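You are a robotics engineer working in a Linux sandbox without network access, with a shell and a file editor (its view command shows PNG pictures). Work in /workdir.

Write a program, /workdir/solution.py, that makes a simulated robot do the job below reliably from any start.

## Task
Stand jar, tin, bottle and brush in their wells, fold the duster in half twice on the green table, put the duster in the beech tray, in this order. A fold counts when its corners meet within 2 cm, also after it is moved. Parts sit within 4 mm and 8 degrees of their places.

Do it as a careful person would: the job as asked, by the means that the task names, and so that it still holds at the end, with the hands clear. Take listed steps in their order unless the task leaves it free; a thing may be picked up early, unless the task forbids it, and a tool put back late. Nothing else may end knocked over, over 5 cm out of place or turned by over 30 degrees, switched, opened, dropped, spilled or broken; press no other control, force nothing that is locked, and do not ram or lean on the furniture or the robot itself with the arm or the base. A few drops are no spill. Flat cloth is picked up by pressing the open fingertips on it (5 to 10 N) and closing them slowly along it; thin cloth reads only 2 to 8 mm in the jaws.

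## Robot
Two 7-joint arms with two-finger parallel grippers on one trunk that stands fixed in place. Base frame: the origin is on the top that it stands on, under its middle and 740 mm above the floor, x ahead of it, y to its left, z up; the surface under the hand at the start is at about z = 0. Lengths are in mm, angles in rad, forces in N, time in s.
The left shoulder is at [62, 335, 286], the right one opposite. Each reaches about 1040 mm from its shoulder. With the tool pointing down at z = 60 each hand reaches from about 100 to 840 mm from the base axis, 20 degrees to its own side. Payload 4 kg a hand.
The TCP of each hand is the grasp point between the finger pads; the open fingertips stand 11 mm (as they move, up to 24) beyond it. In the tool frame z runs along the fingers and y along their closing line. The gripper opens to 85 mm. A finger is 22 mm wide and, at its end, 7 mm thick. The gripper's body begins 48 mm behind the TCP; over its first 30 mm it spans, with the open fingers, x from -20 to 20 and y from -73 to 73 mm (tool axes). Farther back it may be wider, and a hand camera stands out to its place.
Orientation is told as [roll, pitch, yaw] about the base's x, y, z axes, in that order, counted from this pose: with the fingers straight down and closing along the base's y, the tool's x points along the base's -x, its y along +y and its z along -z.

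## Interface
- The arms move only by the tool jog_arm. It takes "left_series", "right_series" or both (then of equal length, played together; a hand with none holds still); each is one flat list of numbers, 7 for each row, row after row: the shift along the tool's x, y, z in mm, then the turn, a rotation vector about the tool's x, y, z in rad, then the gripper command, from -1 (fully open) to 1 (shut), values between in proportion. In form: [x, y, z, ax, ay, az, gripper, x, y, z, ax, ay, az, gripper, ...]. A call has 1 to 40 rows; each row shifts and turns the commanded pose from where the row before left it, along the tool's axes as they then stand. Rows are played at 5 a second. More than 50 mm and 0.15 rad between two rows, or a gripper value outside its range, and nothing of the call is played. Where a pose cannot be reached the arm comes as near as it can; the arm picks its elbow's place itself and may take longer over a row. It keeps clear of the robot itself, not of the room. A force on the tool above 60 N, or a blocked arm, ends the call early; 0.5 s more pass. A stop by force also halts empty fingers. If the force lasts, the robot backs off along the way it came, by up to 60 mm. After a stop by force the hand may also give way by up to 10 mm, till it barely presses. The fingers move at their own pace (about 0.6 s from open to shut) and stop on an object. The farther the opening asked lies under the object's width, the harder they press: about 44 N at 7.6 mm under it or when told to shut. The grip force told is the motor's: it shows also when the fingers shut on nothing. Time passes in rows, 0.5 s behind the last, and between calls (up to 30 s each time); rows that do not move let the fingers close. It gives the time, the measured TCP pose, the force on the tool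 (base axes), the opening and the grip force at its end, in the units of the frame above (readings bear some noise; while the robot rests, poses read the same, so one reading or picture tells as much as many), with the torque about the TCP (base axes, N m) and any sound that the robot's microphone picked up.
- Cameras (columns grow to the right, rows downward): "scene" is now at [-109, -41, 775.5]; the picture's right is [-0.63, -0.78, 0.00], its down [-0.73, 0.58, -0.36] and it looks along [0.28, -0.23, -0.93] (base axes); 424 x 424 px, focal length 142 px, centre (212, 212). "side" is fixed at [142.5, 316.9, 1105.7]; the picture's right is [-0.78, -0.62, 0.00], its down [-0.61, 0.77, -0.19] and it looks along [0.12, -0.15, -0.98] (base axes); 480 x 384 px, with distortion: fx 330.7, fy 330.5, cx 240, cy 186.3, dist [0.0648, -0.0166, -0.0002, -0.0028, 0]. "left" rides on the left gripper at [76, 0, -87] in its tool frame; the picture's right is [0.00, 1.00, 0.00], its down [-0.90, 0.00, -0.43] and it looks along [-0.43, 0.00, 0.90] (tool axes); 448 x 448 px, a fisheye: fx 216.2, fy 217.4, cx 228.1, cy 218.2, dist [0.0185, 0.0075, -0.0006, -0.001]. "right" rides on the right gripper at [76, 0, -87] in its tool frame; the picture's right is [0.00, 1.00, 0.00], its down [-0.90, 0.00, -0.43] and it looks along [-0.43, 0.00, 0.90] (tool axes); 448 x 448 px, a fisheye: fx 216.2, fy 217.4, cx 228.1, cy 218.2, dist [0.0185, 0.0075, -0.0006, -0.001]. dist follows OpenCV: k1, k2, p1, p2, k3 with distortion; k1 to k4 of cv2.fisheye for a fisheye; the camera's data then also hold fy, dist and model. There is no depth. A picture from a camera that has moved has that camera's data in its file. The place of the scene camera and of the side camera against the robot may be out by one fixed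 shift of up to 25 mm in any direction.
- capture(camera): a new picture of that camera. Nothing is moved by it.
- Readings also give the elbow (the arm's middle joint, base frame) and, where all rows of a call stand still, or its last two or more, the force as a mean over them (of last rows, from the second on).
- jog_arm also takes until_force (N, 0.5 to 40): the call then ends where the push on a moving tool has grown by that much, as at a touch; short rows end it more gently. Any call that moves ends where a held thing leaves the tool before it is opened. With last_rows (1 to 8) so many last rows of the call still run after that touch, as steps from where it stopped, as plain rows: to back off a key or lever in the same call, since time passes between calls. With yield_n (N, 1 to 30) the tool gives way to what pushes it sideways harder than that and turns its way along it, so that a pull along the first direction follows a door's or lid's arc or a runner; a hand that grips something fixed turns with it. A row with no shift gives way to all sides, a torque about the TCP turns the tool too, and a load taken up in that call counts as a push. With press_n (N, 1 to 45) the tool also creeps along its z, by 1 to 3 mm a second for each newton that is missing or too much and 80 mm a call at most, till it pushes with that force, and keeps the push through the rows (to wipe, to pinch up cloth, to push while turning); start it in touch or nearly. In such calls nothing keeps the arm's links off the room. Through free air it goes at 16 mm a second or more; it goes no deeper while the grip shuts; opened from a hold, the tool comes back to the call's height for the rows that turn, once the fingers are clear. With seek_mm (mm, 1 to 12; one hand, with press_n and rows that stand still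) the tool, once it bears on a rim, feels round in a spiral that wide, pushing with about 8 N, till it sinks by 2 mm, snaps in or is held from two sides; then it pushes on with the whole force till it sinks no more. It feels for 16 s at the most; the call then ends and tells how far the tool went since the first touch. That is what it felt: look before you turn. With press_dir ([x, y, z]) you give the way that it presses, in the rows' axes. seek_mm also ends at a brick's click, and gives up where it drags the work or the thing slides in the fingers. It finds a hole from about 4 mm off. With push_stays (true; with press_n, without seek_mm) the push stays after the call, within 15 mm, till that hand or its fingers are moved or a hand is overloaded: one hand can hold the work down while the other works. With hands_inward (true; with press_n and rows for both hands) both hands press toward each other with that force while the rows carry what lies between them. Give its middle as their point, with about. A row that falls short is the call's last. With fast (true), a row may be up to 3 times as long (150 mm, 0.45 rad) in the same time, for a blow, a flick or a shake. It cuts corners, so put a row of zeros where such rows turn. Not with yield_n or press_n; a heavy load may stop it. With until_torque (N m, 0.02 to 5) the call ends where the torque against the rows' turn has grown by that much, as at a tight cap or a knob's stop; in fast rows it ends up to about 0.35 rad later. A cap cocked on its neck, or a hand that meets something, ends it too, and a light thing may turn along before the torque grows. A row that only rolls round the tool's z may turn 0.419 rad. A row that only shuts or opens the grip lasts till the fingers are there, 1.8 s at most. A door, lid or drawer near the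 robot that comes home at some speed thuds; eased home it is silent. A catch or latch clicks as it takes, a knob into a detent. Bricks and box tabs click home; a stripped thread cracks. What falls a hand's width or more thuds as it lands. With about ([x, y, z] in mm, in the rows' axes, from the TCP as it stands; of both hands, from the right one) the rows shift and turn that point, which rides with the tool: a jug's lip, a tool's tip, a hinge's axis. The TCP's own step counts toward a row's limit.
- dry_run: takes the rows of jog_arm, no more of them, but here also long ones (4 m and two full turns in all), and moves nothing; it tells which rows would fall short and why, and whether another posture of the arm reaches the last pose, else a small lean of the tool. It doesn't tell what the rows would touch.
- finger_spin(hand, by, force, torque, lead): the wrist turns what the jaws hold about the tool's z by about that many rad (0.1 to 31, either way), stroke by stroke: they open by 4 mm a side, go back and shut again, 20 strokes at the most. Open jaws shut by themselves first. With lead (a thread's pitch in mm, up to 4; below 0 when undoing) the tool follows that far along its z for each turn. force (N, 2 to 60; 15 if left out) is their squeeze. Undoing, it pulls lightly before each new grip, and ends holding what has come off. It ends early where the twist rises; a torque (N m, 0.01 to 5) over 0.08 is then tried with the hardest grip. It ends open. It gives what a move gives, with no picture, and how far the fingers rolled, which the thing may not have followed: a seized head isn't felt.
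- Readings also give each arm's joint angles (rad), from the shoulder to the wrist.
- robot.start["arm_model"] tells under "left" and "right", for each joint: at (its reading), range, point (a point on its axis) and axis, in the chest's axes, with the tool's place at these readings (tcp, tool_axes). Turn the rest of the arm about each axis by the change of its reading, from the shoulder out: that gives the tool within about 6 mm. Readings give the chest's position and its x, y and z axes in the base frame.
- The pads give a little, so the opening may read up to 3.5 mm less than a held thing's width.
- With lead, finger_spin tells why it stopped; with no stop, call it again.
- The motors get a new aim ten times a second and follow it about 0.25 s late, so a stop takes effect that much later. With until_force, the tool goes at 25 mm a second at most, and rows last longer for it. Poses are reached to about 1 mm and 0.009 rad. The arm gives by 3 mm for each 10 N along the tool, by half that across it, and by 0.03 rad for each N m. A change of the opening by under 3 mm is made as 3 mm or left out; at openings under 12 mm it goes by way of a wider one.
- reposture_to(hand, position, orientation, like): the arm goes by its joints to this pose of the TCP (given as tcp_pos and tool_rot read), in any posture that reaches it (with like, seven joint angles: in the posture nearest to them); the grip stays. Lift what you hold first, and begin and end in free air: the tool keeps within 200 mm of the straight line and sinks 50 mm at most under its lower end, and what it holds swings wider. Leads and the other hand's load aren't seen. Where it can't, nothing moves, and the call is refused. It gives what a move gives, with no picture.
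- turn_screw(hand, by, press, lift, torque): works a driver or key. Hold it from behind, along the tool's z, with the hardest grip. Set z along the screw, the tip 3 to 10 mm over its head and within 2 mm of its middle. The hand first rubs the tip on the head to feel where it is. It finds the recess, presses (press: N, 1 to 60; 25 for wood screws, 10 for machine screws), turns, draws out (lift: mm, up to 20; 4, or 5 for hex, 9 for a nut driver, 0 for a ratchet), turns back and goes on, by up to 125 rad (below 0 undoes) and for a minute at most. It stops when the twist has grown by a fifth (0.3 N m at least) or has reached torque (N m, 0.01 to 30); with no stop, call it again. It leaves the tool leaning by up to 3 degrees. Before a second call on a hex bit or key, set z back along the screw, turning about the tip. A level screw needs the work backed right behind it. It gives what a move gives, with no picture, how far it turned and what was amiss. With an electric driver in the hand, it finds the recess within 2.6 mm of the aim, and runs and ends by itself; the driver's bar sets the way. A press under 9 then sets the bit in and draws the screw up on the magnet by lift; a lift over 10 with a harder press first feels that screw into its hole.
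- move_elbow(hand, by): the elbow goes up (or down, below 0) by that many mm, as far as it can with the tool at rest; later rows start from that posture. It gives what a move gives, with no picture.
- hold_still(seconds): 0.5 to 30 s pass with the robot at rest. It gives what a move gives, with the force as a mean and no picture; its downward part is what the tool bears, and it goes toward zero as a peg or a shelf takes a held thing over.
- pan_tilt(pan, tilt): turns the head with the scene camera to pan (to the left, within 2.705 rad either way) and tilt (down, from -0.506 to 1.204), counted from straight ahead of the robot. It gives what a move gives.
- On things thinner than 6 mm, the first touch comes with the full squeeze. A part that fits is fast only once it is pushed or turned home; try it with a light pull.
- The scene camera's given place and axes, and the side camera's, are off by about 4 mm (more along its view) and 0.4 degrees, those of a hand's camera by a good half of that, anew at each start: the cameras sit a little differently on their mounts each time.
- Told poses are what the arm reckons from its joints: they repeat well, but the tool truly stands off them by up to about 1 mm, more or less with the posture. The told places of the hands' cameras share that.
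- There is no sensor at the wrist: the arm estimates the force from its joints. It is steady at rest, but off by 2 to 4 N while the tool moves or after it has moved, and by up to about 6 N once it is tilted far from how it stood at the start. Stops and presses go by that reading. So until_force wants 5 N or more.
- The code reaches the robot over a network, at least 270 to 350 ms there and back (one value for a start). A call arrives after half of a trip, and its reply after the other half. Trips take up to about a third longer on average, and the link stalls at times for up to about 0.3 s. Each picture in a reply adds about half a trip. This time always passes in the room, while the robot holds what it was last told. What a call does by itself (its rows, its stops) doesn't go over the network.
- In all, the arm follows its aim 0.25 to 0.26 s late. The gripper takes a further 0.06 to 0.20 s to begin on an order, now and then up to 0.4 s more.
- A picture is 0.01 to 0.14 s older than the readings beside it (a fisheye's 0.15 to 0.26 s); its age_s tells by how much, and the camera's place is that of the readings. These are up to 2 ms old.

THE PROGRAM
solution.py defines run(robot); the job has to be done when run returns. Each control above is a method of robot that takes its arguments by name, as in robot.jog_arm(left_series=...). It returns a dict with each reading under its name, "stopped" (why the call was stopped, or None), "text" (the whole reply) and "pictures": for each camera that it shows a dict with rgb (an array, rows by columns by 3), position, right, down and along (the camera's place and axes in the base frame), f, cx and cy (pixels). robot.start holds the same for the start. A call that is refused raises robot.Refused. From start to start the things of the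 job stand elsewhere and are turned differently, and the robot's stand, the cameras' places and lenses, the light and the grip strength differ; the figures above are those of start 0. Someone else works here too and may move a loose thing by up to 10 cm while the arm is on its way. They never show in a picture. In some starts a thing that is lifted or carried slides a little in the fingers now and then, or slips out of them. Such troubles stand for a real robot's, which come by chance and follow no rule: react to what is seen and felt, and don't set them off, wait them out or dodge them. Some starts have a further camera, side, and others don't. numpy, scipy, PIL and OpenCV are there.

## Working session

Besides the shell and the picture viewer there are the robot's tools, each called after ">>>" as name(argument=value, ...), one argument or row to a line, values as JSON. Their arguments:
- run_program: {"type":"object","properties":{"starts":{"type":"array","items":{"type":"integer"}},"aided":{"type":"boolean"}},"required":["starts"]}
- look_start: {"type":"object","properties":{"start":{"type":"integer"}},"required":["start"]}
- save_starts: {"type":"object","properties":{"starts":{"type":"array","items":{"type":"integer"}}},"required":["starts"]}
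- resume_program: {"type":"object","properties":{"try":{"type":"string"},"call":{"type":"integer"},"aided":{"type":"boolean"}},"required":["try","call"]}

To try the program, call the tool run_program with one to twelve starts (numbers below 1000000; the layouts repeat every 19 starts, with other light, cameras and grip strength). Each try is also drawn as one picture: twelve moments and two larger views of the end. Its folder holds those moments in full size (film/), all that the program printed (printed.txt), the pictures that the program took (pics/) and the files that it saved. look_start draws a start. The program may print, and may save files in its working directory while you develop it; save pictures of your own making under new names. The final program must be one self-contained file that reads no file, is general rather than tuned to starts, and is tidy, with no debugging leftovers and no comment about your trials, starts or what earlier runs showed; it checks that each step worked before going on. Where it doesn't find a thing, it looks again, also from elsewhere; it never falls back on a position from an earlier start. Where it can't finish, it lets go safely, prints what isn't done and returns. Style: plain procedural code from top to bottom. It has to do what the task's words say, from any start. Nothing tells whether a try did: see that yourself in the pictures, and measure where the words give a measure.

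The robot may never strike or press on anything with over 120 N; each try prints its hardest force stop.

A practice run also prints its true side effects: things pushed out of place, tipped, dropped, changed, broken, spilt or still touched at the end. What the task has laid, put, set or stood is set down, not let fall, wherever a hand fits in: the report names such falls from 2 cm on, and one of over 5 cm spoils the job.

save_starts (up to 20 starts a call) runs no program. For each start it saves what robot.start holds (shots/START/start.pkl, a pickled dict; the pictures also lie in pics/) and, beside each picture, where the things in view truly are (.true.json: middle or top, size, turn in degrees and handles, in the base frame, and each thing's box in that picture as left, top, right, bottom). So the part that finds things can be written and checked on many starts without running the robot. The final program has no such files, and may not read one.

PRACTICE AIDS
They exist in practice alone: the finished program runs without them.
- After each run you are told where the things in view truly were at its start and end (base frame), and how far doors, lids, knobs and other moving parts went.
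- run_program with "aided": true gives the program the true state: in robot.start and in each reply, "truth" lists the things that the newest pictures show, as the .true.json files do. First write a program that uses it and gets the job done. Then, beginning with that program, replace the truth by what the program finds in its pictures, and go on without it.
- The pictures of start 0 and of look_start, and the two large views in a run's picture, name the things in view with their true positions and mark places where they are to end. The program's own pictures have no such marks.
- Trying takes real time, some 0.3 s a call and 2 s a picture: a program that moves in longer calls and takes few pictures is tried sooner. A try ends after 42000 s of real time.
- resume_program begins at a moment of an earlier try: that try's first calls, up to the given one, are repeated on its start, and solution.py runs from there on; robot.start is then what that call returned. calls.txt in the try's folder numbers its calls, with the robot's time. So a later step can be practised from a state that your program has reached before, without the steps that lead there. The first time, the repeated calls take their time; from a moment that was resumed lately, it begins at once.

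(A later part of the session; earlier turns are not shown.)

```bash
cd /workdir && ls -lt dev | head -150 | awk '{print $5,$6,$7,$8,$9}' | column -c 200; ls runs | sed 's/_start.*//' | uniq -c | awk '{printf "%s:%s ",$2,$1}'; ls *.md dev/*.md dev/*.txt 2>/dev/null
```

```text
003:1 004:1 005:1 006:1 007:1 008:1 009:1 010:1 011:1 012:1 013:1 014:1 015:1 016:1 017:1 018:1 019:1 020:1 021:1 022:1 023:3 024:12 025:4 026:6 027:12 028:1 029:1 030:1 031:12 032:1 033:1 034:1 035:12 036:1 037:1 038:1 039:1 040:1 041:1 042:1 043:1 044:1 045:1 046:1 047:1 048:1 049:1 050:1 051:1 052:1 053:1 054:1 055:1 056:1 057:1 058:1 059:1 060:1 061:1 062:1 063:1 064:1 065:1 066:1 067:1 068:1 069:12 070:1 071:1 072:1 073:1 074:1 075:1 076:1 077:1 078:1 079:1 080:1 081:1 082:1 083:1 084:1 085:1 086:1 087:1 088:1 089:1 090:1 091:1 092:1 093:1 094:1 095:1 096:12 097:1 098:1 099:1 100:1 101:1 102:1 103:1 104:1 105:1 106:1 107:1 108:1 109:1 110:1 111:1 112:1 113:1 114:1 115:1 116:1 117:1 118:1 119:1 120:1 121:1 122:1 123:1 124:1 125:1 126:1 127:1 128:12 129:12 130:1 132:12 133:1 134:12 135:1 136:1 137:1 138:1 139:12 bash: column: command not found
```

```bash
cd /workdir && for f in $(ls -tr dev/x*.py); do echo "$f: $(grep -h -o '^def [a-z_0-9]*' $f | sed 's/def //' | tr '\n' ' ') $(grep -m2 -h '"""\|#' $f | cut -c1-130 | tr '\n' ' ')"; done
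```

```text
dev/x1.py: run  
dev/x2.py: fix run  
dev/x3.py: run  
dev/x4.py: run  
dev/x5.py: gaps run  
dev/x6.py: run  
dev/x7.py: run  
dev/x8.py: gaps rec leans run  
dev/x9.py: finger ideal tell press run  
dev/x10.py: try_pinch half_frame run  
dev/x11.py: film observe2 run  
dev/x12.py: run  
dev/x13.py: spread4 run  
dev/x14.py: plain retract run  
dev/x16.py: long_rows run  
dev/x15.py: run  
dev/x17.py: run  
dev/x18.py: run      # the left hand would turn too far; lay without a swing, along -y 
dev/x19.py: run  
dev/x20.py: run  
dev/x21.py: run  
dev/x22.py: carry_test run  
dev/x23.py: run  
dev/x30.py: run  
dev/x31.py: rel2 run  
dev/x32.py: run  
dev/x40.py: run  
dev/x33.py: run  
dev/xc.py: rel2 frame edge_carry trail_test scoop carry_test straddle  
dev/x34.py: run  
dev/x35.py: pinch run  
dev/x36.py: pair_takes pinch run  
dev/x37.py: tilted wrench pinch hang_only run  
dev/xf.py: trace set_curve traced_lay half_state diag settle crop fold2 variant state_of  
dev/x38.py: hem_takes first_fold show_half second_fold run run  
dev/x41.py: run  
dev/x42.py: record  
dev/x43.py: press close fold2 fold1 run  
dev/x44.py: held stow_v run  
dev/x45.py: rel_c g3 touch views_of stow stow fold_and_stow quarter_of record run  
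dev/x46.py: held scoop_stow run  
dev/x47.py: held stow_closed run  
dev/x48.py: held tow run  
dev/x49.py: held carry run  
dev/x50.py: rel_c g3 state square plan_second_fold look_at_tray record fold_and_stow run  
dev/x51.py: rel_c g3 lying_cost state square hem_edge plan_second_fold gathered catch_both_layers stage2 fold_and_stow run  
dev/x52.py: variant held diag crop edge_stow run  
dev/x53.py: rel_c g3 state check_layers second fold_and_stow run  
dev/x54.py: near_trace spread run  
dev/x55.py: rel_c g3 state check_layers second fold_and_stow run  
dev/x56.py: cs fmt summary run  
dev/x57.py: rel_last run  
dev/x58.py: rel_last snapshot carry_folded corner_gap run  
dev/x59.py: snapshot carry_folded release_duster run  
```

```bash
cd /workdir && for f in xc x44 x45 x47 x48 x52; do echo "#### $f"; cut -c1-220 dev/$f.py; done | head -330
```

```text
#### xc
def rel2(tag,hand,way):
    capture('scene'); C=true_corners()-tips_of(pose_of(hand)); a=across(way)
    print('!',tag,' '.join(f'({c@way:.0f},{c@a:.0f},{c[2]:.0f})' for c in C),opening_of(hand))
def frame(robot,run='062_start11',k=6):
    spy=resume(robot,run,k); spy.quiet=True
    s=look_at_duster(240.,8.); q=quarter_of(s); C=true_corners(); m=s['box'][0]
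    lay=np.array([-.5,-.87,0]); sp=-min(q['ways'],key=lambda w:w@lay); F=-max(q['ways'],key=lambda w:w@lay)
    return s,q,m,sp,F
def edge_carry(edge,out,inner,width,length,diag=False,tilt=.1,depth=-1.8,lead=.3,release=24.,land=0.,n=4):
    hand='left'; tray,angle=scene["solids"]["tray"][0][:2]; hang=length-inner*.6; point=edge-out*(inner-width/2); half=length/2
    st=np.array([(-half-80,hang+45),(-half-35,hang+28),(-half-8+land,hang+8),(-half+25+land,hang-14),(-half*.15,.55*hang),(half*.4,.24*hang),(half+6-inner*.7,18)])
    opts=[]
    for spin,way in itertools.product((-np.pi/2,np.pi/2),heading(angle+(np.arange(4)+.5*diag)*np.pi/2)):
        take=pinching(hand,point,angle_of(out)+spin,tilt*out); tips=at_height(tray+way*st[:,:1],st[:,1]); L=way*np.linspace(0,lead,len(tips))[:,None]
        path=holding(hand,tips,angle_of(way)+spin,L)
        opts.append((solo_cost(hand,take)+np.max(strain(hand,path))+.03*np.max(wrap(facing_of(path[1])-angle_of(tips-SHOULDER[hand]))**2)+2*norm(lean_of(path[1][-1])-L[-1])**2,take,path,way))
    c,take,path,way=min(opts,key=lambda o:o[0])
    pinch({hand:take},width,depth); rel2(f'lifted {arm["shut"]}',hand,out); shot('lifted',hand,edge,70,n)
    body=edge-out*length*.6; height=hang+120; shares=np.array([0,.2,.5,.8,1]); start=tips_of(pose_of(hand))
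    carry({hand:holding(hand,at_height(start+(body-start)*shares[:,None],np.linspace(start[2],height,5)),facing_of(pose_of(hand)[1]))},20); rel2('air',hand,out)
    above=holding(hand,at_height(tips_of(path)[0],height),facing_of(path[1][0]))
    travel(hand,above,lowest=min(above[0][2],pose_of(hand)[0][2]),step=30); rel2('there',hand,way); shot('there',hand,tips_of(pose_of(hand))-UP*70,120,n)
    carry({hand:path},20); rel2('laid',hand,way); shot('laid',hand,tray,120,n)
    expect_duster(tray); let_go([hand],release,way*lead*1.3); s=look_at_duster(240.,8.); rel2('end',hand,way); print('!',gaps()); closeup(tray,'end',dist=250,half=130); save_crops(n)
def trail_test(q,turns,h,L,n=4,logs=(),inner=40.,width=56.,spin=None,step=15.):
    "turns: list of (length, heading change) for the tips' path"
    hand='left'; d=q['closed']; tray,angle=scene["solids"]["tray"][0][:2]; hang=221-inner
    T=q['corner']-d*221; a=angle_of(d); P=[(T,a)]
    for length,da in turns:
        m=max(1,round(max(length/20,abs(da)/.12)))
        for i in range(m): T=T+heading(a+da/m/2)*length/m; a+=da/m; P.append((T,a))
    way=max(heading(angle+(np.arange(4)+.5)*np.pi/2),key=lambda w:w@heading(a)); print('! end tips',T.round(),(tray-way*105).round(),round(math.degrees(a)),round(math.degrees(angle_of(way))))
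    Ts=np.array([p[0] for p in P]); As=np.array([p[1] for p in P]); tips=at_height(Ts+heading(As)*L,h)
    if spin is None: spin=min((-np.pi/2,np.pi/2),key=lambda s:np.abs(wrap(As+s-angle_of(tips-SHOULDER[hand]))).max())
    take=pinching(hand,q['corner']-d*(inner-width/2),angle_of(d)+spin,.1*d)
    pinch({hand:take},width,-1.8); rel2(f'lifted {arm["shut"]}',hand,d)
    path=holding(hand,tips,As+spin); last=0
    for k in [int(f*len(P)) for f in logs]+[len(P)]:
        carry({hand:(path[0][last:k],path[1][last:k])},step); last=k; rel2(f'at {k}',hand,heading(As[k-1])); shot(f'{k}',hand,tips[k-1]*[1,1,.3]-heading(As[k-1])*50,140,n)
    end=at_height(tray+way*(118-inner),18); s=np.array([.35,.7,1]); z=np.array([.72,.38,0])
    ends=at_height(tips[-1]+(end-tips[-1])*s[:,None],18+(h-18)*z)
    carry({hand:holding(hand,ends,angle_of(way)+spin,way*.3*s[:,None])},step); rel2('laid',hand,way); shot('laid',hand,tray,130,n)
    expect_duster(tray); let_go([hand],24.,way*.4); s=look_at_duster(240.,8.); print('!',gaps()); closeup(tray,'end',dist=250,half=130); save_crops(n)
def scoop(hand,edge,out,inner,width,spin,tilt0,tilt1,press,share=1.0):
    "inner finger stays (share=1) at `inner` from the edge; the outer one sweeps in on the table"
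    def pose(o,h):
        t=tilt0+(tilt1-tilt0)*(1-o/width); axes=tool_axes(angle_of(out)+spin,out*t)
        mid=edge-out*inner+out*(o/2*share+width/2*(1-share))
        return tip_pose(at_height(mid,h+(o/2+7*(t>0))*abs(math.sin(t))),axes,o)
    approach({hand:pose(width,90)},width); move(hand,pose(width,25)); f0=arm['readings'][hand+'_contact_force'][2]
    jog({hand:[pose(width,-press)]*3},pressing=True); print('! press',arm['readings'][hand+'_contact_force'][2],f0,round(pose_of(hand)[0][2]-pose(width,0)[0][2],1))
    os=[*np.arange(width,0,-5.),0.,0.,0.]; k=len(os)*2//3
    for part in (os[:k],os[k:]):
        jog({hand:[pose(o,-press) for o in part]},{hand:part},pressing=True); print('! press',opening_of(hand),arm['readings'][hand+'_contact_force'][2],round(pose_of(hand)[0][2]-pose(opening_of(hand),0)[0][2],1))
        shot('closing',hand,edge-out*inner/2,60,4)
    arm['shut']=[opening_of(hand)]
    jog({hand:[pose(0.,h) for h in (3,8,25)]})
def carry_test(edge,out,inner,length,diag,grab,lead=.3,release=24.,land=0.,n=4,side=0.,spins=(-np.pi/2,np.pi/2)):
    hand='left'; tray,angle=scene["solids"]["tray"][0][:2]; hang=length-inner*.8; half=length/2
    st=np.array([(-half-80,hang+45),(-half-35,hang+28),(-half-8+land,hang+8),(-half+25+land,hang-14),(-half*.15,.55*hang),(half*.3,.24*hang),(half-6-inner*.85,18)])
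    opts=[]
    for spin,way in itertools.product(spins,heading(angle+(np.arange(4)+.5*diag)*np.pi/2)):
        take=pinching(hand,edge,angle_of(out)+spin); tips=at_height(tray+way*st[:,:1]+across(way)*side,st[:,1]); L=way*np.linspace(0,lead,len(tips))[:,None]
        path=holding(hand,tips,angle_of(way)+spin,L)
        opts.append((solo_cost(hand,take)+np.max(strain(hand,path))+.03*np.max(wrap(facing_of(path[1])-angle_of(tips-SHOULDER[hand]))**2)+2*norm(lean_of(path[1][-1])-L[-1])**2,spin,path,way))
    c,spin,path,way=min(opts,key=lambda o:o[0])
    grab(spin); rel2(f'lifted {arm["shut"]}',hand,out); shot('lifted',hand,edge,70,n)
    body=edge-out*length*.7; height=hang+120; shares=np.array([0,.2,.5,.8,1]); start=tips_of(pose_of(hand))
    carry({hand:holding(hand,at_height(start+(body-start)*shares[:,None],np.linspace(start[2],height,5)),facing_of(pose_of(hand)[1]))},20); rel2('air',hand,out); shot('air',hand,tips_of(pose_of(hand))-UP*70,120,n)
    above=holding(hand,at_height(tips_of(path)[0],height),facing_of(path[1][0]))
    travel(hand,above,lowest=min(above[0][2],pose_of(hand)[0][2]),step=30); rel2('there',hand,way); shot('there',hand,tips_of(pose_of(hand))-UP*70,120,n)
    carry({hand:path},20); rel2('laid',hand,way); shot('laid',hand,tray,120,n)
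    expect_duster(tray); let_go([hand],release,way*lead*1.3); s=look_at_duster(240.,8.); rel2('end',hand,way); print('!',gaps()); closeup(tray,'end',dist=250,half=130); save_crops(n)
def straddle(hand,mid,facing,width,press,lean=np.zeros(3),rate=4.):
    def pose(o,h): return over(tip_pose(at_height(mid),tool_axes(facing,lean)),h,o)
    approach({hand:pose(width,90)},width); move(hand,pose(width,25))
    jog({hand:[pose(width,-press)]*3},pressing=True); print('! press',arm['readings'][hand+'_contact_force'][2],round(pose_of(hand)[0][2]-pose(width,0)[0][2],1)); shot('down',hand,mid,70,4)
    os=[*np.arange(width,0,-rate),0.,0.,0.]; k=len(os)//2
    for part in (os[:k],os[k:]):
        jog({hand:[pose(o,-press) for o in part]},{hand:part},pressing=True); print('! press',opening_of(hand),arm['readings'][hand+'_contact_force'][2],round(pose_of(hand)[0][2]-pose(opening_of(hand),0)[0][2],1))
    shot('closed',hand,mid,70,4)
    arm['shut']=[opening_of(hand)]
    jog({hand:[pose(0.,h) for h in (3,8,25)]})
#### x44
def held(tag,hand,way):
    capture('scene'); C=true_corners()-tips_of(pose_of(hand)); a=across(way)
    print('!',tag,' '.join(f'({c@way:.0f},{c@a:.0f},{c[2]:.0f})' for c in C),opening_of(hand))
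def stow_v(s,q,V):
    global STRADDLE,STOWING
    bite=V.get('bite',36); STRADDLE=2*bite+12; out=unit(q['ways'].sum(0)); point=straddle_point(s,out); W=min(2*bite+16,84)
    st=np.array(V.get('curve',STOWING),float); d=36-bite
    if 'curve' not in V: st=st+np.c_[np.r_[0,0,0,0,.3,.7,1]*d,np.r_[1,1,1,1,.7,.3,0]*d]
    st[-1,1]=V.get('low',st[-1,1]); STOWING=st
    plan=plan_stowing(point,out)
    if 'spin' in V or 'lead' in V:
        hand,way=plan['hand'],plan['way']; tips=tips_of(plan['path']); f=facing_of(plan['path'][1][0])
        plan['path']=holding(hand,tips,f,way*np.linspace(V.get('lead0',0),V['lead'],len(tips))[:,None])
    hand=plan['hand']; way=plan['way']; tray=scene['solids']['tray'][0][0]
    diag('quarter',out,point)
    pinch({hand:plan['take']},W,V.get('depth',8.),V.get('pace',4.)); held('gathered',hand,out)
    P=plan['path']; k=V.get('mark',3)
    carry_alone(hand,point-out*150,(P[0][:k],P[1][:k]),325.+d,20.)
    carry({hand:(P[0][k:],P[1][k:])},V.get('step',20.)); held('laid',hand,way)
    expect_duster(tray); let_go([hand],V.get('release',50.),way*V.get('ahead',.4)); s=look_at_duster(240.,6.); diag(f'end A{s["area"]:.2f}',way); crop(s['view'],tray,130,'end')
    m=true_corners().mean(0); closeup(m,'corner',dist=150,half=45,slant=.5,side=angle_of(way)+1.3); save_crops(5)
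    f=facing_of(plan['path'][1][-1]); L=lean_of(plan['path'][1][-1])-way*.3; tip=at_height(m)
    for back,w0,w1,stroke in V.get('pats',()):
        P=lambda z,w,x=0:tip_pose(at_height(tip-way*(back-x),z+TRAY_FLOOR),tool_axes(f,L),w)
        go(hand,P(60,w0),opening=w0,lowest=60.); move(hand,P(25,w0)); move(hand,P(-2,w0),until_force=8); z=pose_of(hand)[0][2]-P(0,w0)[0][2]; F=arm['readings'][hand+'_contact_force'][2]
        if w1!=w0 or stroke: jog({hand:[P(z+V.get('ease',1),w0+(w1-w0)*k/4,stroke*k/4) for k in range(5)]},{hand:[w0+(w1-w0)*k/4 for k in range(5)]})
        jog({hand:[P(z+h,w1,stroke) for h in (4,15,60,110)]}); diag(f'pat {back} z{z:.0f} F{F}',way,look=True)
        closeup(m,f'pat{back}',dist=150,half=45,slant=.5,side=angle_of(way)+1.3); save_crops(5)
def run(robot):
    V=variant()
    try:
        if abs(robot.start['time_s']-T11)<1:
            spy=resume(robot,'062_start11',6); spy.quiet=True
        else:
            s,half=half_state(robot); plan=plan_second_fold(half); lift_and_lay(plan); print('! fold',round(plan['cost'],1),plan['drag'],arm.get('again'),arm['lifted'])
        s=look_at_duster(240.,6.); q=quarter_of(s)
        if not q or max(gaps())>45: diag('bad',unit(true_corners().mean(0)-s['box'][0])); crop(s['view'],s['box'][0],130,'bad'); return
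        stow_v(s,q,V)
    except Trouble as t: print('TROUBLE',t)
T11=567.7
#### x45
import random
RNG=random.Random()
def rel_c(way,origin,look=True):
    if look: capture('scene')
    C=true_corners()
    return None if C is None else np.c_[(C-origin)@way,(C-origin)@across(way),C[:,2]].round().astype(int).tolist()
def g3(C): C=np.array(C); return round(max(norm(a-b) for a in C for b in C))
def touch(hand,point,f,L,w,stroke=np.zeros(3),ease=1.):
    P=lambda z,x=0:tip_pose(at_height(point+stroke*x,z+TRAY_FLOOR),tool_axes(f,L),w)
    go(hand,P(60),opening=w,lowest=60.); move(hand,P(22)); move(hand,P(-2),until_force=8); z=pose_of(hand)[0][2]-P(0)[0][2]
    jog({hand:([P(z+ease,k/4) for k in range(5)] if norm(stroke) else [])+[P(z+h,1) for h in (4,15,60,110)]})
def views_of(tag,D,way,tray,slants=True):
    s=look_at_duster(240.,6.); E=dict(tag=tag,v=arm['robot'].k,area=round(s['area'],3),C=rel_c(way,tray,False)); D['states'].append(E)
    reach=s['outline']@way; tip=s['outline'][reach>reach.max()-4].mean(0)
    if slants:
        E['sl']=[]
        for sg in (-1,1):
            try: look_at(tip+UP*10-way*10,150,slant=.6,side=angle_of(way)+sg*1.4); E['sl'].append(arm['robot'].k)
            except Trouble: pass
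    return s,tip
def stow(sight,quarter):
    global STRADDLE,STOWING
    out=unit(quarter['ways'].sum(0)); tray=scene['solids']['tray'][0][0]; first=None
    for n in range(REPS):
        V=dict(bite=RNG.choice((30,36)),low=RNG.choice((12,18,32)),lead=RNG.choice((0.,.25,.5)),release=RNG.choice((22.,50.)),ahead=RNG.choice((0.,.4)),curve=RNG.choice('AB'),order=RNG.choice(('ps','sp')))
        bite=V['bite']; STRADDLE=2*bite+12; point=straddle_point(sight,out); W=min(2*bite+14,84.); d=36-bite
        st=np.array(dict(A=[(-225,235),(-195,200),(-135,150),(-60,105),(10,62),(50,42),(84,0)],B=[(-255,235),(-230,200),(-165,128),(-90,75),(-10,48),(45,36),(84,0)])[V['curve']],float)
        st+=np.c_[np.r_[0,0,0,0,.3,.7,1]*d,np.r_[1,1,1,1,.7,.3,0]*d]; st[-1,1]=V['low']; STOWING=st
        if first is None:
            first=plan=plan_stowing(point,out); arm['plan']=plan; take=plan['take']
            if plan['cost']>8: raise Trouble('no way to the tray')
        hand,way=first['hand'],first['way']; f=facing_of(first['path'][1][0]); tips=at_height(tray+way*st[:,:1],st[:,1])
        path=holding(hand,tips,f,way*np.linspace(0,V['lead'],len(tips))[:,None])
        if n: take=pinching(hand,point,f); take=tip_pose(at_height(point,TRAY_FLOOR),take[1])
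        D=dict(V=V,n=n,t=arm['readings']['time_s'],before=rel_c(out,point),states=[],way=way.tolist(),tray=tray.tolist(),lean=float(lean_of(path[1][-1])@way),call=arm['robot'].n,room=float(138-(point-tray)@way))
        try:
            if n and D['room']<W/2+20: OUT.append('room'); return
            pinch({hand:take},W,8.,4.); D['gathered']=rel_c(out,tips_of(pose_of(hand))); D['open']=[opening_of(hand)]
            carry_alone(hand,point-out*150,path,300.+d,20.); D['laid']=rel_c(way,tips_of(pose_of(hand))); D['open'].append(opening_of(hand))
            expect_duster(tray); arm[hand,'opening']=V['release']
            jog({hand:[shifted(pose_of(hand),UP*r+way*V['ahead']*min(r,40)) for r in (0,0,0,8,28,60,110)]})
            sight,tip=views_of('end',D,way,tray)
            if g3(D['states'][-1]['C'])>60: return
            L=lean_of(holding(hand,at_height(tray,10),f)[1])
            for k,a in enumerate(V['order']):
                if a=='p': touch(hand,tip-way*24,f,L,0.)
                else: touch(hand,tray-way*55,f,L,30.,-way*22)
                sight,tip=views_of(a,D,way,tray,k==1)
            out=way
        finally:
            open('stow.jsonl','a').write(json.dumps(D,default=float)+'\n'); OUT.append('s'+'/'.join(str(g3(E['C'])) for E in D['states'][::2]))
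        if arm['readings']['time_s']>CAP: raise Enough
_stow=stow
def stow(sight,quarter):
    _stow(sight,quarter); raise Redo
class Redo(BaseException): pass
_fs=fold_and_stow
def fold_and_stow():
    while True:
        try: _fs()
        except Redo: pass
_q=quarter_of
def quarter_of(s):
    q=_q(s); return q if q and q['error']<25 else None
_record=record
def record(stage,sight,m,smoothed=False):
    _record(stage,sight,m)
    if stage==2 and arm.get('again'): OUT.append(f'a{len(arm["again"])}'); arm['again']=[]
REPS=4; CAP=1400
_run=run
def run(robot):
    global REPS
    if robot.start['time_s']<5: return _run(robot)
    spy=resume(robot,'062_start11',6); spy.quiet=True; REPS=2
    s=look_at_duster(240.,6.); _stow(s,quarter_of(s)); print('!',OUT)
#### x47
def held(tag,hand,way):
    capture('scene'); C=true_corners()-tips_of(pose_of(hand)); a=across(way)
    print('!',tag,' '.join(f'({c@way:.0f},{c@a:.0f},{c[2]:.0f})' for c in C),max(gaps()),opening_of(hand))
CURVES=dict(A=[(-235,240),(-205,205),(-135,145),(-60,100),(10,60),(55,35),(95,16)],
            B=[(-260,240),(-235,200),(-170,130),(-90,75),(-10,48),(50,32),(95,16)],
            C=[(-330,235),(-305,190),(-250,140),(-190,85),(-130,50),(-40,42),(50,30),(95,16)])
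def stow_closed(s,q,V):
    global STRADDLE,STOWING
    bite=V.get('bite',36); STRADDLE=2*bite+12; out=q['closed']; point=straddle_point(s,out); W=min(2*bite+16,84)
    STOWING=np.array(CURVES[V.get('curve','B')],float); STOWING[:2,1]+=36-bite; STOWING[-1,0]+=V.get('far',0)
    plan=plan_stowing(point,out); hand=plan['hand']; way=plan['way']; tray=scene['solids']['tray'][0][0]
    diag(f'quarter cost {plan["cost"]:.1f} way {way.round(1)}',-out,point)
    pinch({hand:plan['take']},W,V.get('depth',8.),V.get('pace',4.)); held('gathered',hand,out); shot('gathered',hand,point-out*60,130,4)
    P=plan['path']; last=1
    carry_alone(hand,point-out*V.get('peel',190),(P[0][:1],P[1][:1]),325.,20.); held('there',hand,way)
    for k in V.get('marks',(4,len(P[0]))):
        carry({hand:(P[0][last:k],P[1][last:k])},V.get('step',20.)); held(f'st{k}',hand,way); last=k; shot(f'st{k}',hand,at_height(tips_of(pose_of(hand))-way*80,30),140,4)
    expect_duster(tray); let_go([hand],V.get('release',50.),way*V.get('ahead',.2)); s=look_at_duster(240.,6.); diag(f'end A{s["area"]:.2f}',way); crop(s['view'],tray,130,'end')
def run(robot):
    V=variant()
    try:
        if abs(robot.start['time_s']-T11)<1:
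            spy=resume(robot,'062_start11',6); spy.quiet=True
        else:
            s,half=half_state(robot); plan=plan_second_fold(half); lift_and_lay(plan); print('! fold',round(plan['cost'],1),plan['drag'],arm.get('again'),arm['lifted'])
        s=look_at_duster(240.,6.); q=quarter_of(s)
        if not q or max(gaps())>45: diag('bad',unit(true_corners().mean(0)-s['box'][0])); crop(s['view'],s['box'][0],130,'bad'); return
        stow_closed(s,q,V)
    except Trouble as t: print('TROUBLE',t)
T11=567.7
#### x48
def held(tag,hand,way):
    capture('scene'); C=true_corners()-tips_of(pose_of(hand)); a=across(way)
    print('!',tag,' '.join(f'({c@way:.0f},{c@a:.0f},{c[2]+tips_of(pose_of(hand))[2]:.0f})' for c in C),max(gaps()),opening_of(hand))
def tow(s,q,V):
    global STRADDLE
    R=math.radians; hand='left'; bite=V.get('bite',36); STRADDLE=2*bite+12; d=q['closed']; point=straddle_point(s,d); W=min(2*bite+16,84)
    tray,angle=scene["solids"]["tray"][0][:2]; h=V.get('h',100.); L=V.get('L',130.)
    T=point-d*186; a=angle_of(d)%(2*np.pi); P=[(T,a)]
    for length,da in [(80,R(85)-a),(290,0),(60,R(45)),(185,0),(110,R(-80)),(20,0)]:
        m=max(1,round(max(length/20,abs(da)/.12)))
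        for i in range(m): T=T+heading(a+da/m/2)*length/m; a+=da/m; P.append((T,a))
    way=max(heading(angle+(np.arange(4)+.5)*np.pi/2),key=lambda w:w@heading(a)); print('! end tail',round((T-tray)@way),round((T-tray)@across(way)),round(math.degrees(a)))
    Ts=np.array([p[0] for p in P]); As=np.array([p[1] for p in P]); tips=at_height(Ts+heading(As)*L,h)
    spin=min((0,np.pi),key=lambda s:np.abs(wrap(As+s-angle_of(tips-SHOULDER[hand]))).max())
    take=pinching(hand,point,angle_of(d)+spin); diag('quarter',-d,point)
    pinch({hand:take},W,8.,4.); held('gathered',hand,d)
    path=holding(hand,tips,As+spin); last=0
    for k in [int(f*len(P)) for f in V.get('logs',(.33,.66))]+[len(P)]:
        carry({hand:(path[0][last:k],path[1][last:k])},V.get('step',20.)); last=k; held(f'at {k}',hand,heading(As[k-1]))
    shot('rim',hand,tips[-1]*[1,1,.3]-way*50,140,4)
    end=at_height(tray+way*V.get('far',92),16); sh=np.array([.3,.55,.8,1]); z=np.array([.65,.38,.18,0])
    ends=at_height(tips[-1]+(end-tips[-1])*sh[:,None],16+(h-16)*z)
    carry({hand:holding(hand,ends,angle_of(way)+spin,way*.3*sh[:,None])},20.); held('laid',hand,way)
    expect_duster(tray); let_go([hand],50.,way*.2); s=look_at_duster(240.,6.); diag(f'end A{s["area"]:.2f}',way); crop(s['view'],tray,130,'end')
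def run(robot):
    V=variant()
    try:
        spy=resume(robot,'062_start11',6); spy.quiet=True
        s=look_at_duster(240.,6.); q=quarter_of(s); tow(s,q,V)
    except Trouble as t: print('TROUBLE',t)
#### x52
import os
def variant():
    for f in sorted(os.listdir('/workdir/dev/q')):
        try: os.rename('/workdir/dev/q/'+f,'/workdir/dev/taken_'+f)
        except OSError: continue
        v=eval(open('/workdir/dev/taken_'+f).read()); os.remove('/workdir/dev/taken_'+f); print('! variant',v); return v
    return {}
def held(tag,hand,way):
    capture('scene'); C=true_corners()
    if C is None: return
    C=C-tips_of(pose_of(hand)); a=across(way)
    print('!',tag,' '.join(f'({c@way:.0f},{c@a:.0f},{c[2]:.0f})' for c in C),max(gaps()),opening_of(hand))
def diag(tag,out):
    C=true_corners(); m=C.mean(0)*[1,1,0]; a=across(out)
    print('!',tag,' '.join(f'({(c-m)@out:.0f},{(c-m)@a:.0f},z{c[2]:.0f})' for c in C),max(gaps()))
def crop(v,m,half,tag):
    P=grid(m,half,half/149.6,6); im=bgr8(sample(v['rgb'],project(v,P))[::-1,::-1]); cv2.putText(im,tag,(2,12),0,.45,(0,255,255))
    arm.setdefault('crops',[]).append(cv2.resize(im,(300,300))); save_crops(5)
CURVES=dict(rim=[(-190,152),(-100,135),(-50,110),(0,75),(35,45),(56,14)],
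            inside=[(-85,175),(-80,150),(-65,128),(-40,108),(0,75),(35,42),(56,14)],
            long=[(-330,152),(-300,125),(-240,95),(-150,85),(-60,75),(0,58),(35,38),(56,14)])
def edge_stow(s,q,n,V):
    side=max(q['ways'],key=lambda w:abs(w@across(n))); tray,angle=scene['solids']['tray'][0][:2]
    mid=s['box'][0]+side*V.get('along',0.); edge=mid+n*extent(s,mid,n)
    inner=V.get('inner',30.); W=inner+V.get('gap',10.); press=V.get('press',3.); share=V.get('share',1.)
    base=edge-n*inner; st=np.array(CURVES[V.get('curve','rim')],float); st[:,1]+=(30-inner)*np.linspace(1,0,len(st)); st[-1,0]+=30-inner; opts=[]
    for hand,spin,way in itertools.product(HANDS,(-np.pi/2,np.pi/2),heading(angle+np.arange(4)*np.pi/2)):
        f=angle_of(n)+spin; take=tip_pose(base+n*W/2,tool_axes(f)); take=pinching(hand,base+n*W/2,f)
        tips=at_height(tray+way*st[:,:1],st[:,1]); L=way*np.linspace(0,V.get('lead',.2),len(tips))[:,None]
        path=holding(hand,tips,angle_of(way)+spin,L)
        opts.append((solo_cost(hand,take)+2*norm(lean_of(take[1]))**2+np.max(strain(hand,path))+.03*np.max(wrap(facing_of(path[1])-angle_of(tips-SHOULDER[hand]))**2)+2*norm(lean_of(path[1][-1])-L[-1])**2
                     +min(tight(-box_distance(tips[0],scene["table"]),0,80),2)+tight(feet_gap(tips).min(),30,100),hand,f,path,way,lean_of(take[1])))
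    c,hand,f,path,way,L0=min(opts,key=lambda o:o[0]); diag(f'quarter {c:.1f} {hand} lean {norm(L0):.2f} {way.round(1)}',-q['closed'])
    def pose(o,h):
        t=min(math.asin(min(V.get('drop',6.)/(o+7),1)),V.get('tmax',.2)); mid=base+n*(o/2*share+W/2*(1-share)); A=tool_axes(f,L0+n*t)
        return tip_pose(at_height(mid,h+(o/2+7)*math.sin(t)+11*abs(A[2,0])),A,o)
    approach({hand:pose(W,90)},W); move(hand,pose(W,25)); jog({hand:[pose(W,-press)]*3},pressing=True); F=[arm['readings'][hand+'_contact_force'][2]]
    os_=[*np.arange(W,0,-V.get('pace',5.)),0.,0.,0.]
    jog({hand:[pose(o,-press) for o in os_]},{hand:os_},pressing=True); F+=[opening_of(hand)]
    jog({hand:[pose(0.,h) for h in (3,8,25)]}); held(f'gathered {F}',hand,n); shot('gathered',hand,base-n*30,110,5)
    start=tips_of(pose_of(hand)); top=V.get('top',230.)
    up=np.array(V.get('peel',[(-8,60),(-35,105),(-80,140),(-110,165),(-110,top)]),float)
    carry({hand:holding(hand,at_height(start+n*up[:,:1],up[:,1]),f)},20.); held('hang',hand,n)
    if V.get('see',1):
        o=OTHER[hand]; note(arm['robot'].pan_tilt(pan=float(angle_of(start-n*110-[-100,0,0])),tilt=1.1)) if False else None
        shot('hang',hand,tips_of(pose_of(hand))-UP*60,110,5); shot('hang','scene',tips_of(pose_of(hand))-UP*60,130,5)
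    above=holding(hand,at_height(tips_of(path)[0],top),facing_of(path[1][0]))
    travel(hand,above,lowest=min(above[0][2],pose_of(hand)[0][2]),step=V.get('speed',30.)); held('there',hand,way)
    k=len(st)-3; carry({hand:(path[0][:k],path[1][:k])},20.); held('mid',hand,way)
    carry({hand:(path[0][k:],path[1][k:])},20.); held('laid',hand,way)
    expect_duster(tray); let_go([hand],V.get('release',30.),way*V.get('ahead',.3))
    s=look_at_duster(240.,6.); out=unit(at_height(true_corners().mean(0)-s['box'][0])); diag(f'end A{s["area"]:.2f}',out); crop(s['view'],tray,130,'end')
def run(robot):
    V=variant()
    try:
        run_,k,call=V.get('state',('129_start59',24,154))
        spy=resume(robot,run_,k); spy.quiet=True
        way=np.array(json.loads(open(f'/workdir/runs/{run_}/stow.jsonl').readline())['way'])
        look_at_tray(); s=look_at_duster(240.,6.); q=quarter_of(s); n=-min(q['ways'],key=lambda w:w@way)
        if V.get('other'): n=-max(q['ways'],key=lambda w:w@way)
        edge_stow(s,q,n,V)
    except Trouble as t: print('TROUBLE',t)
```

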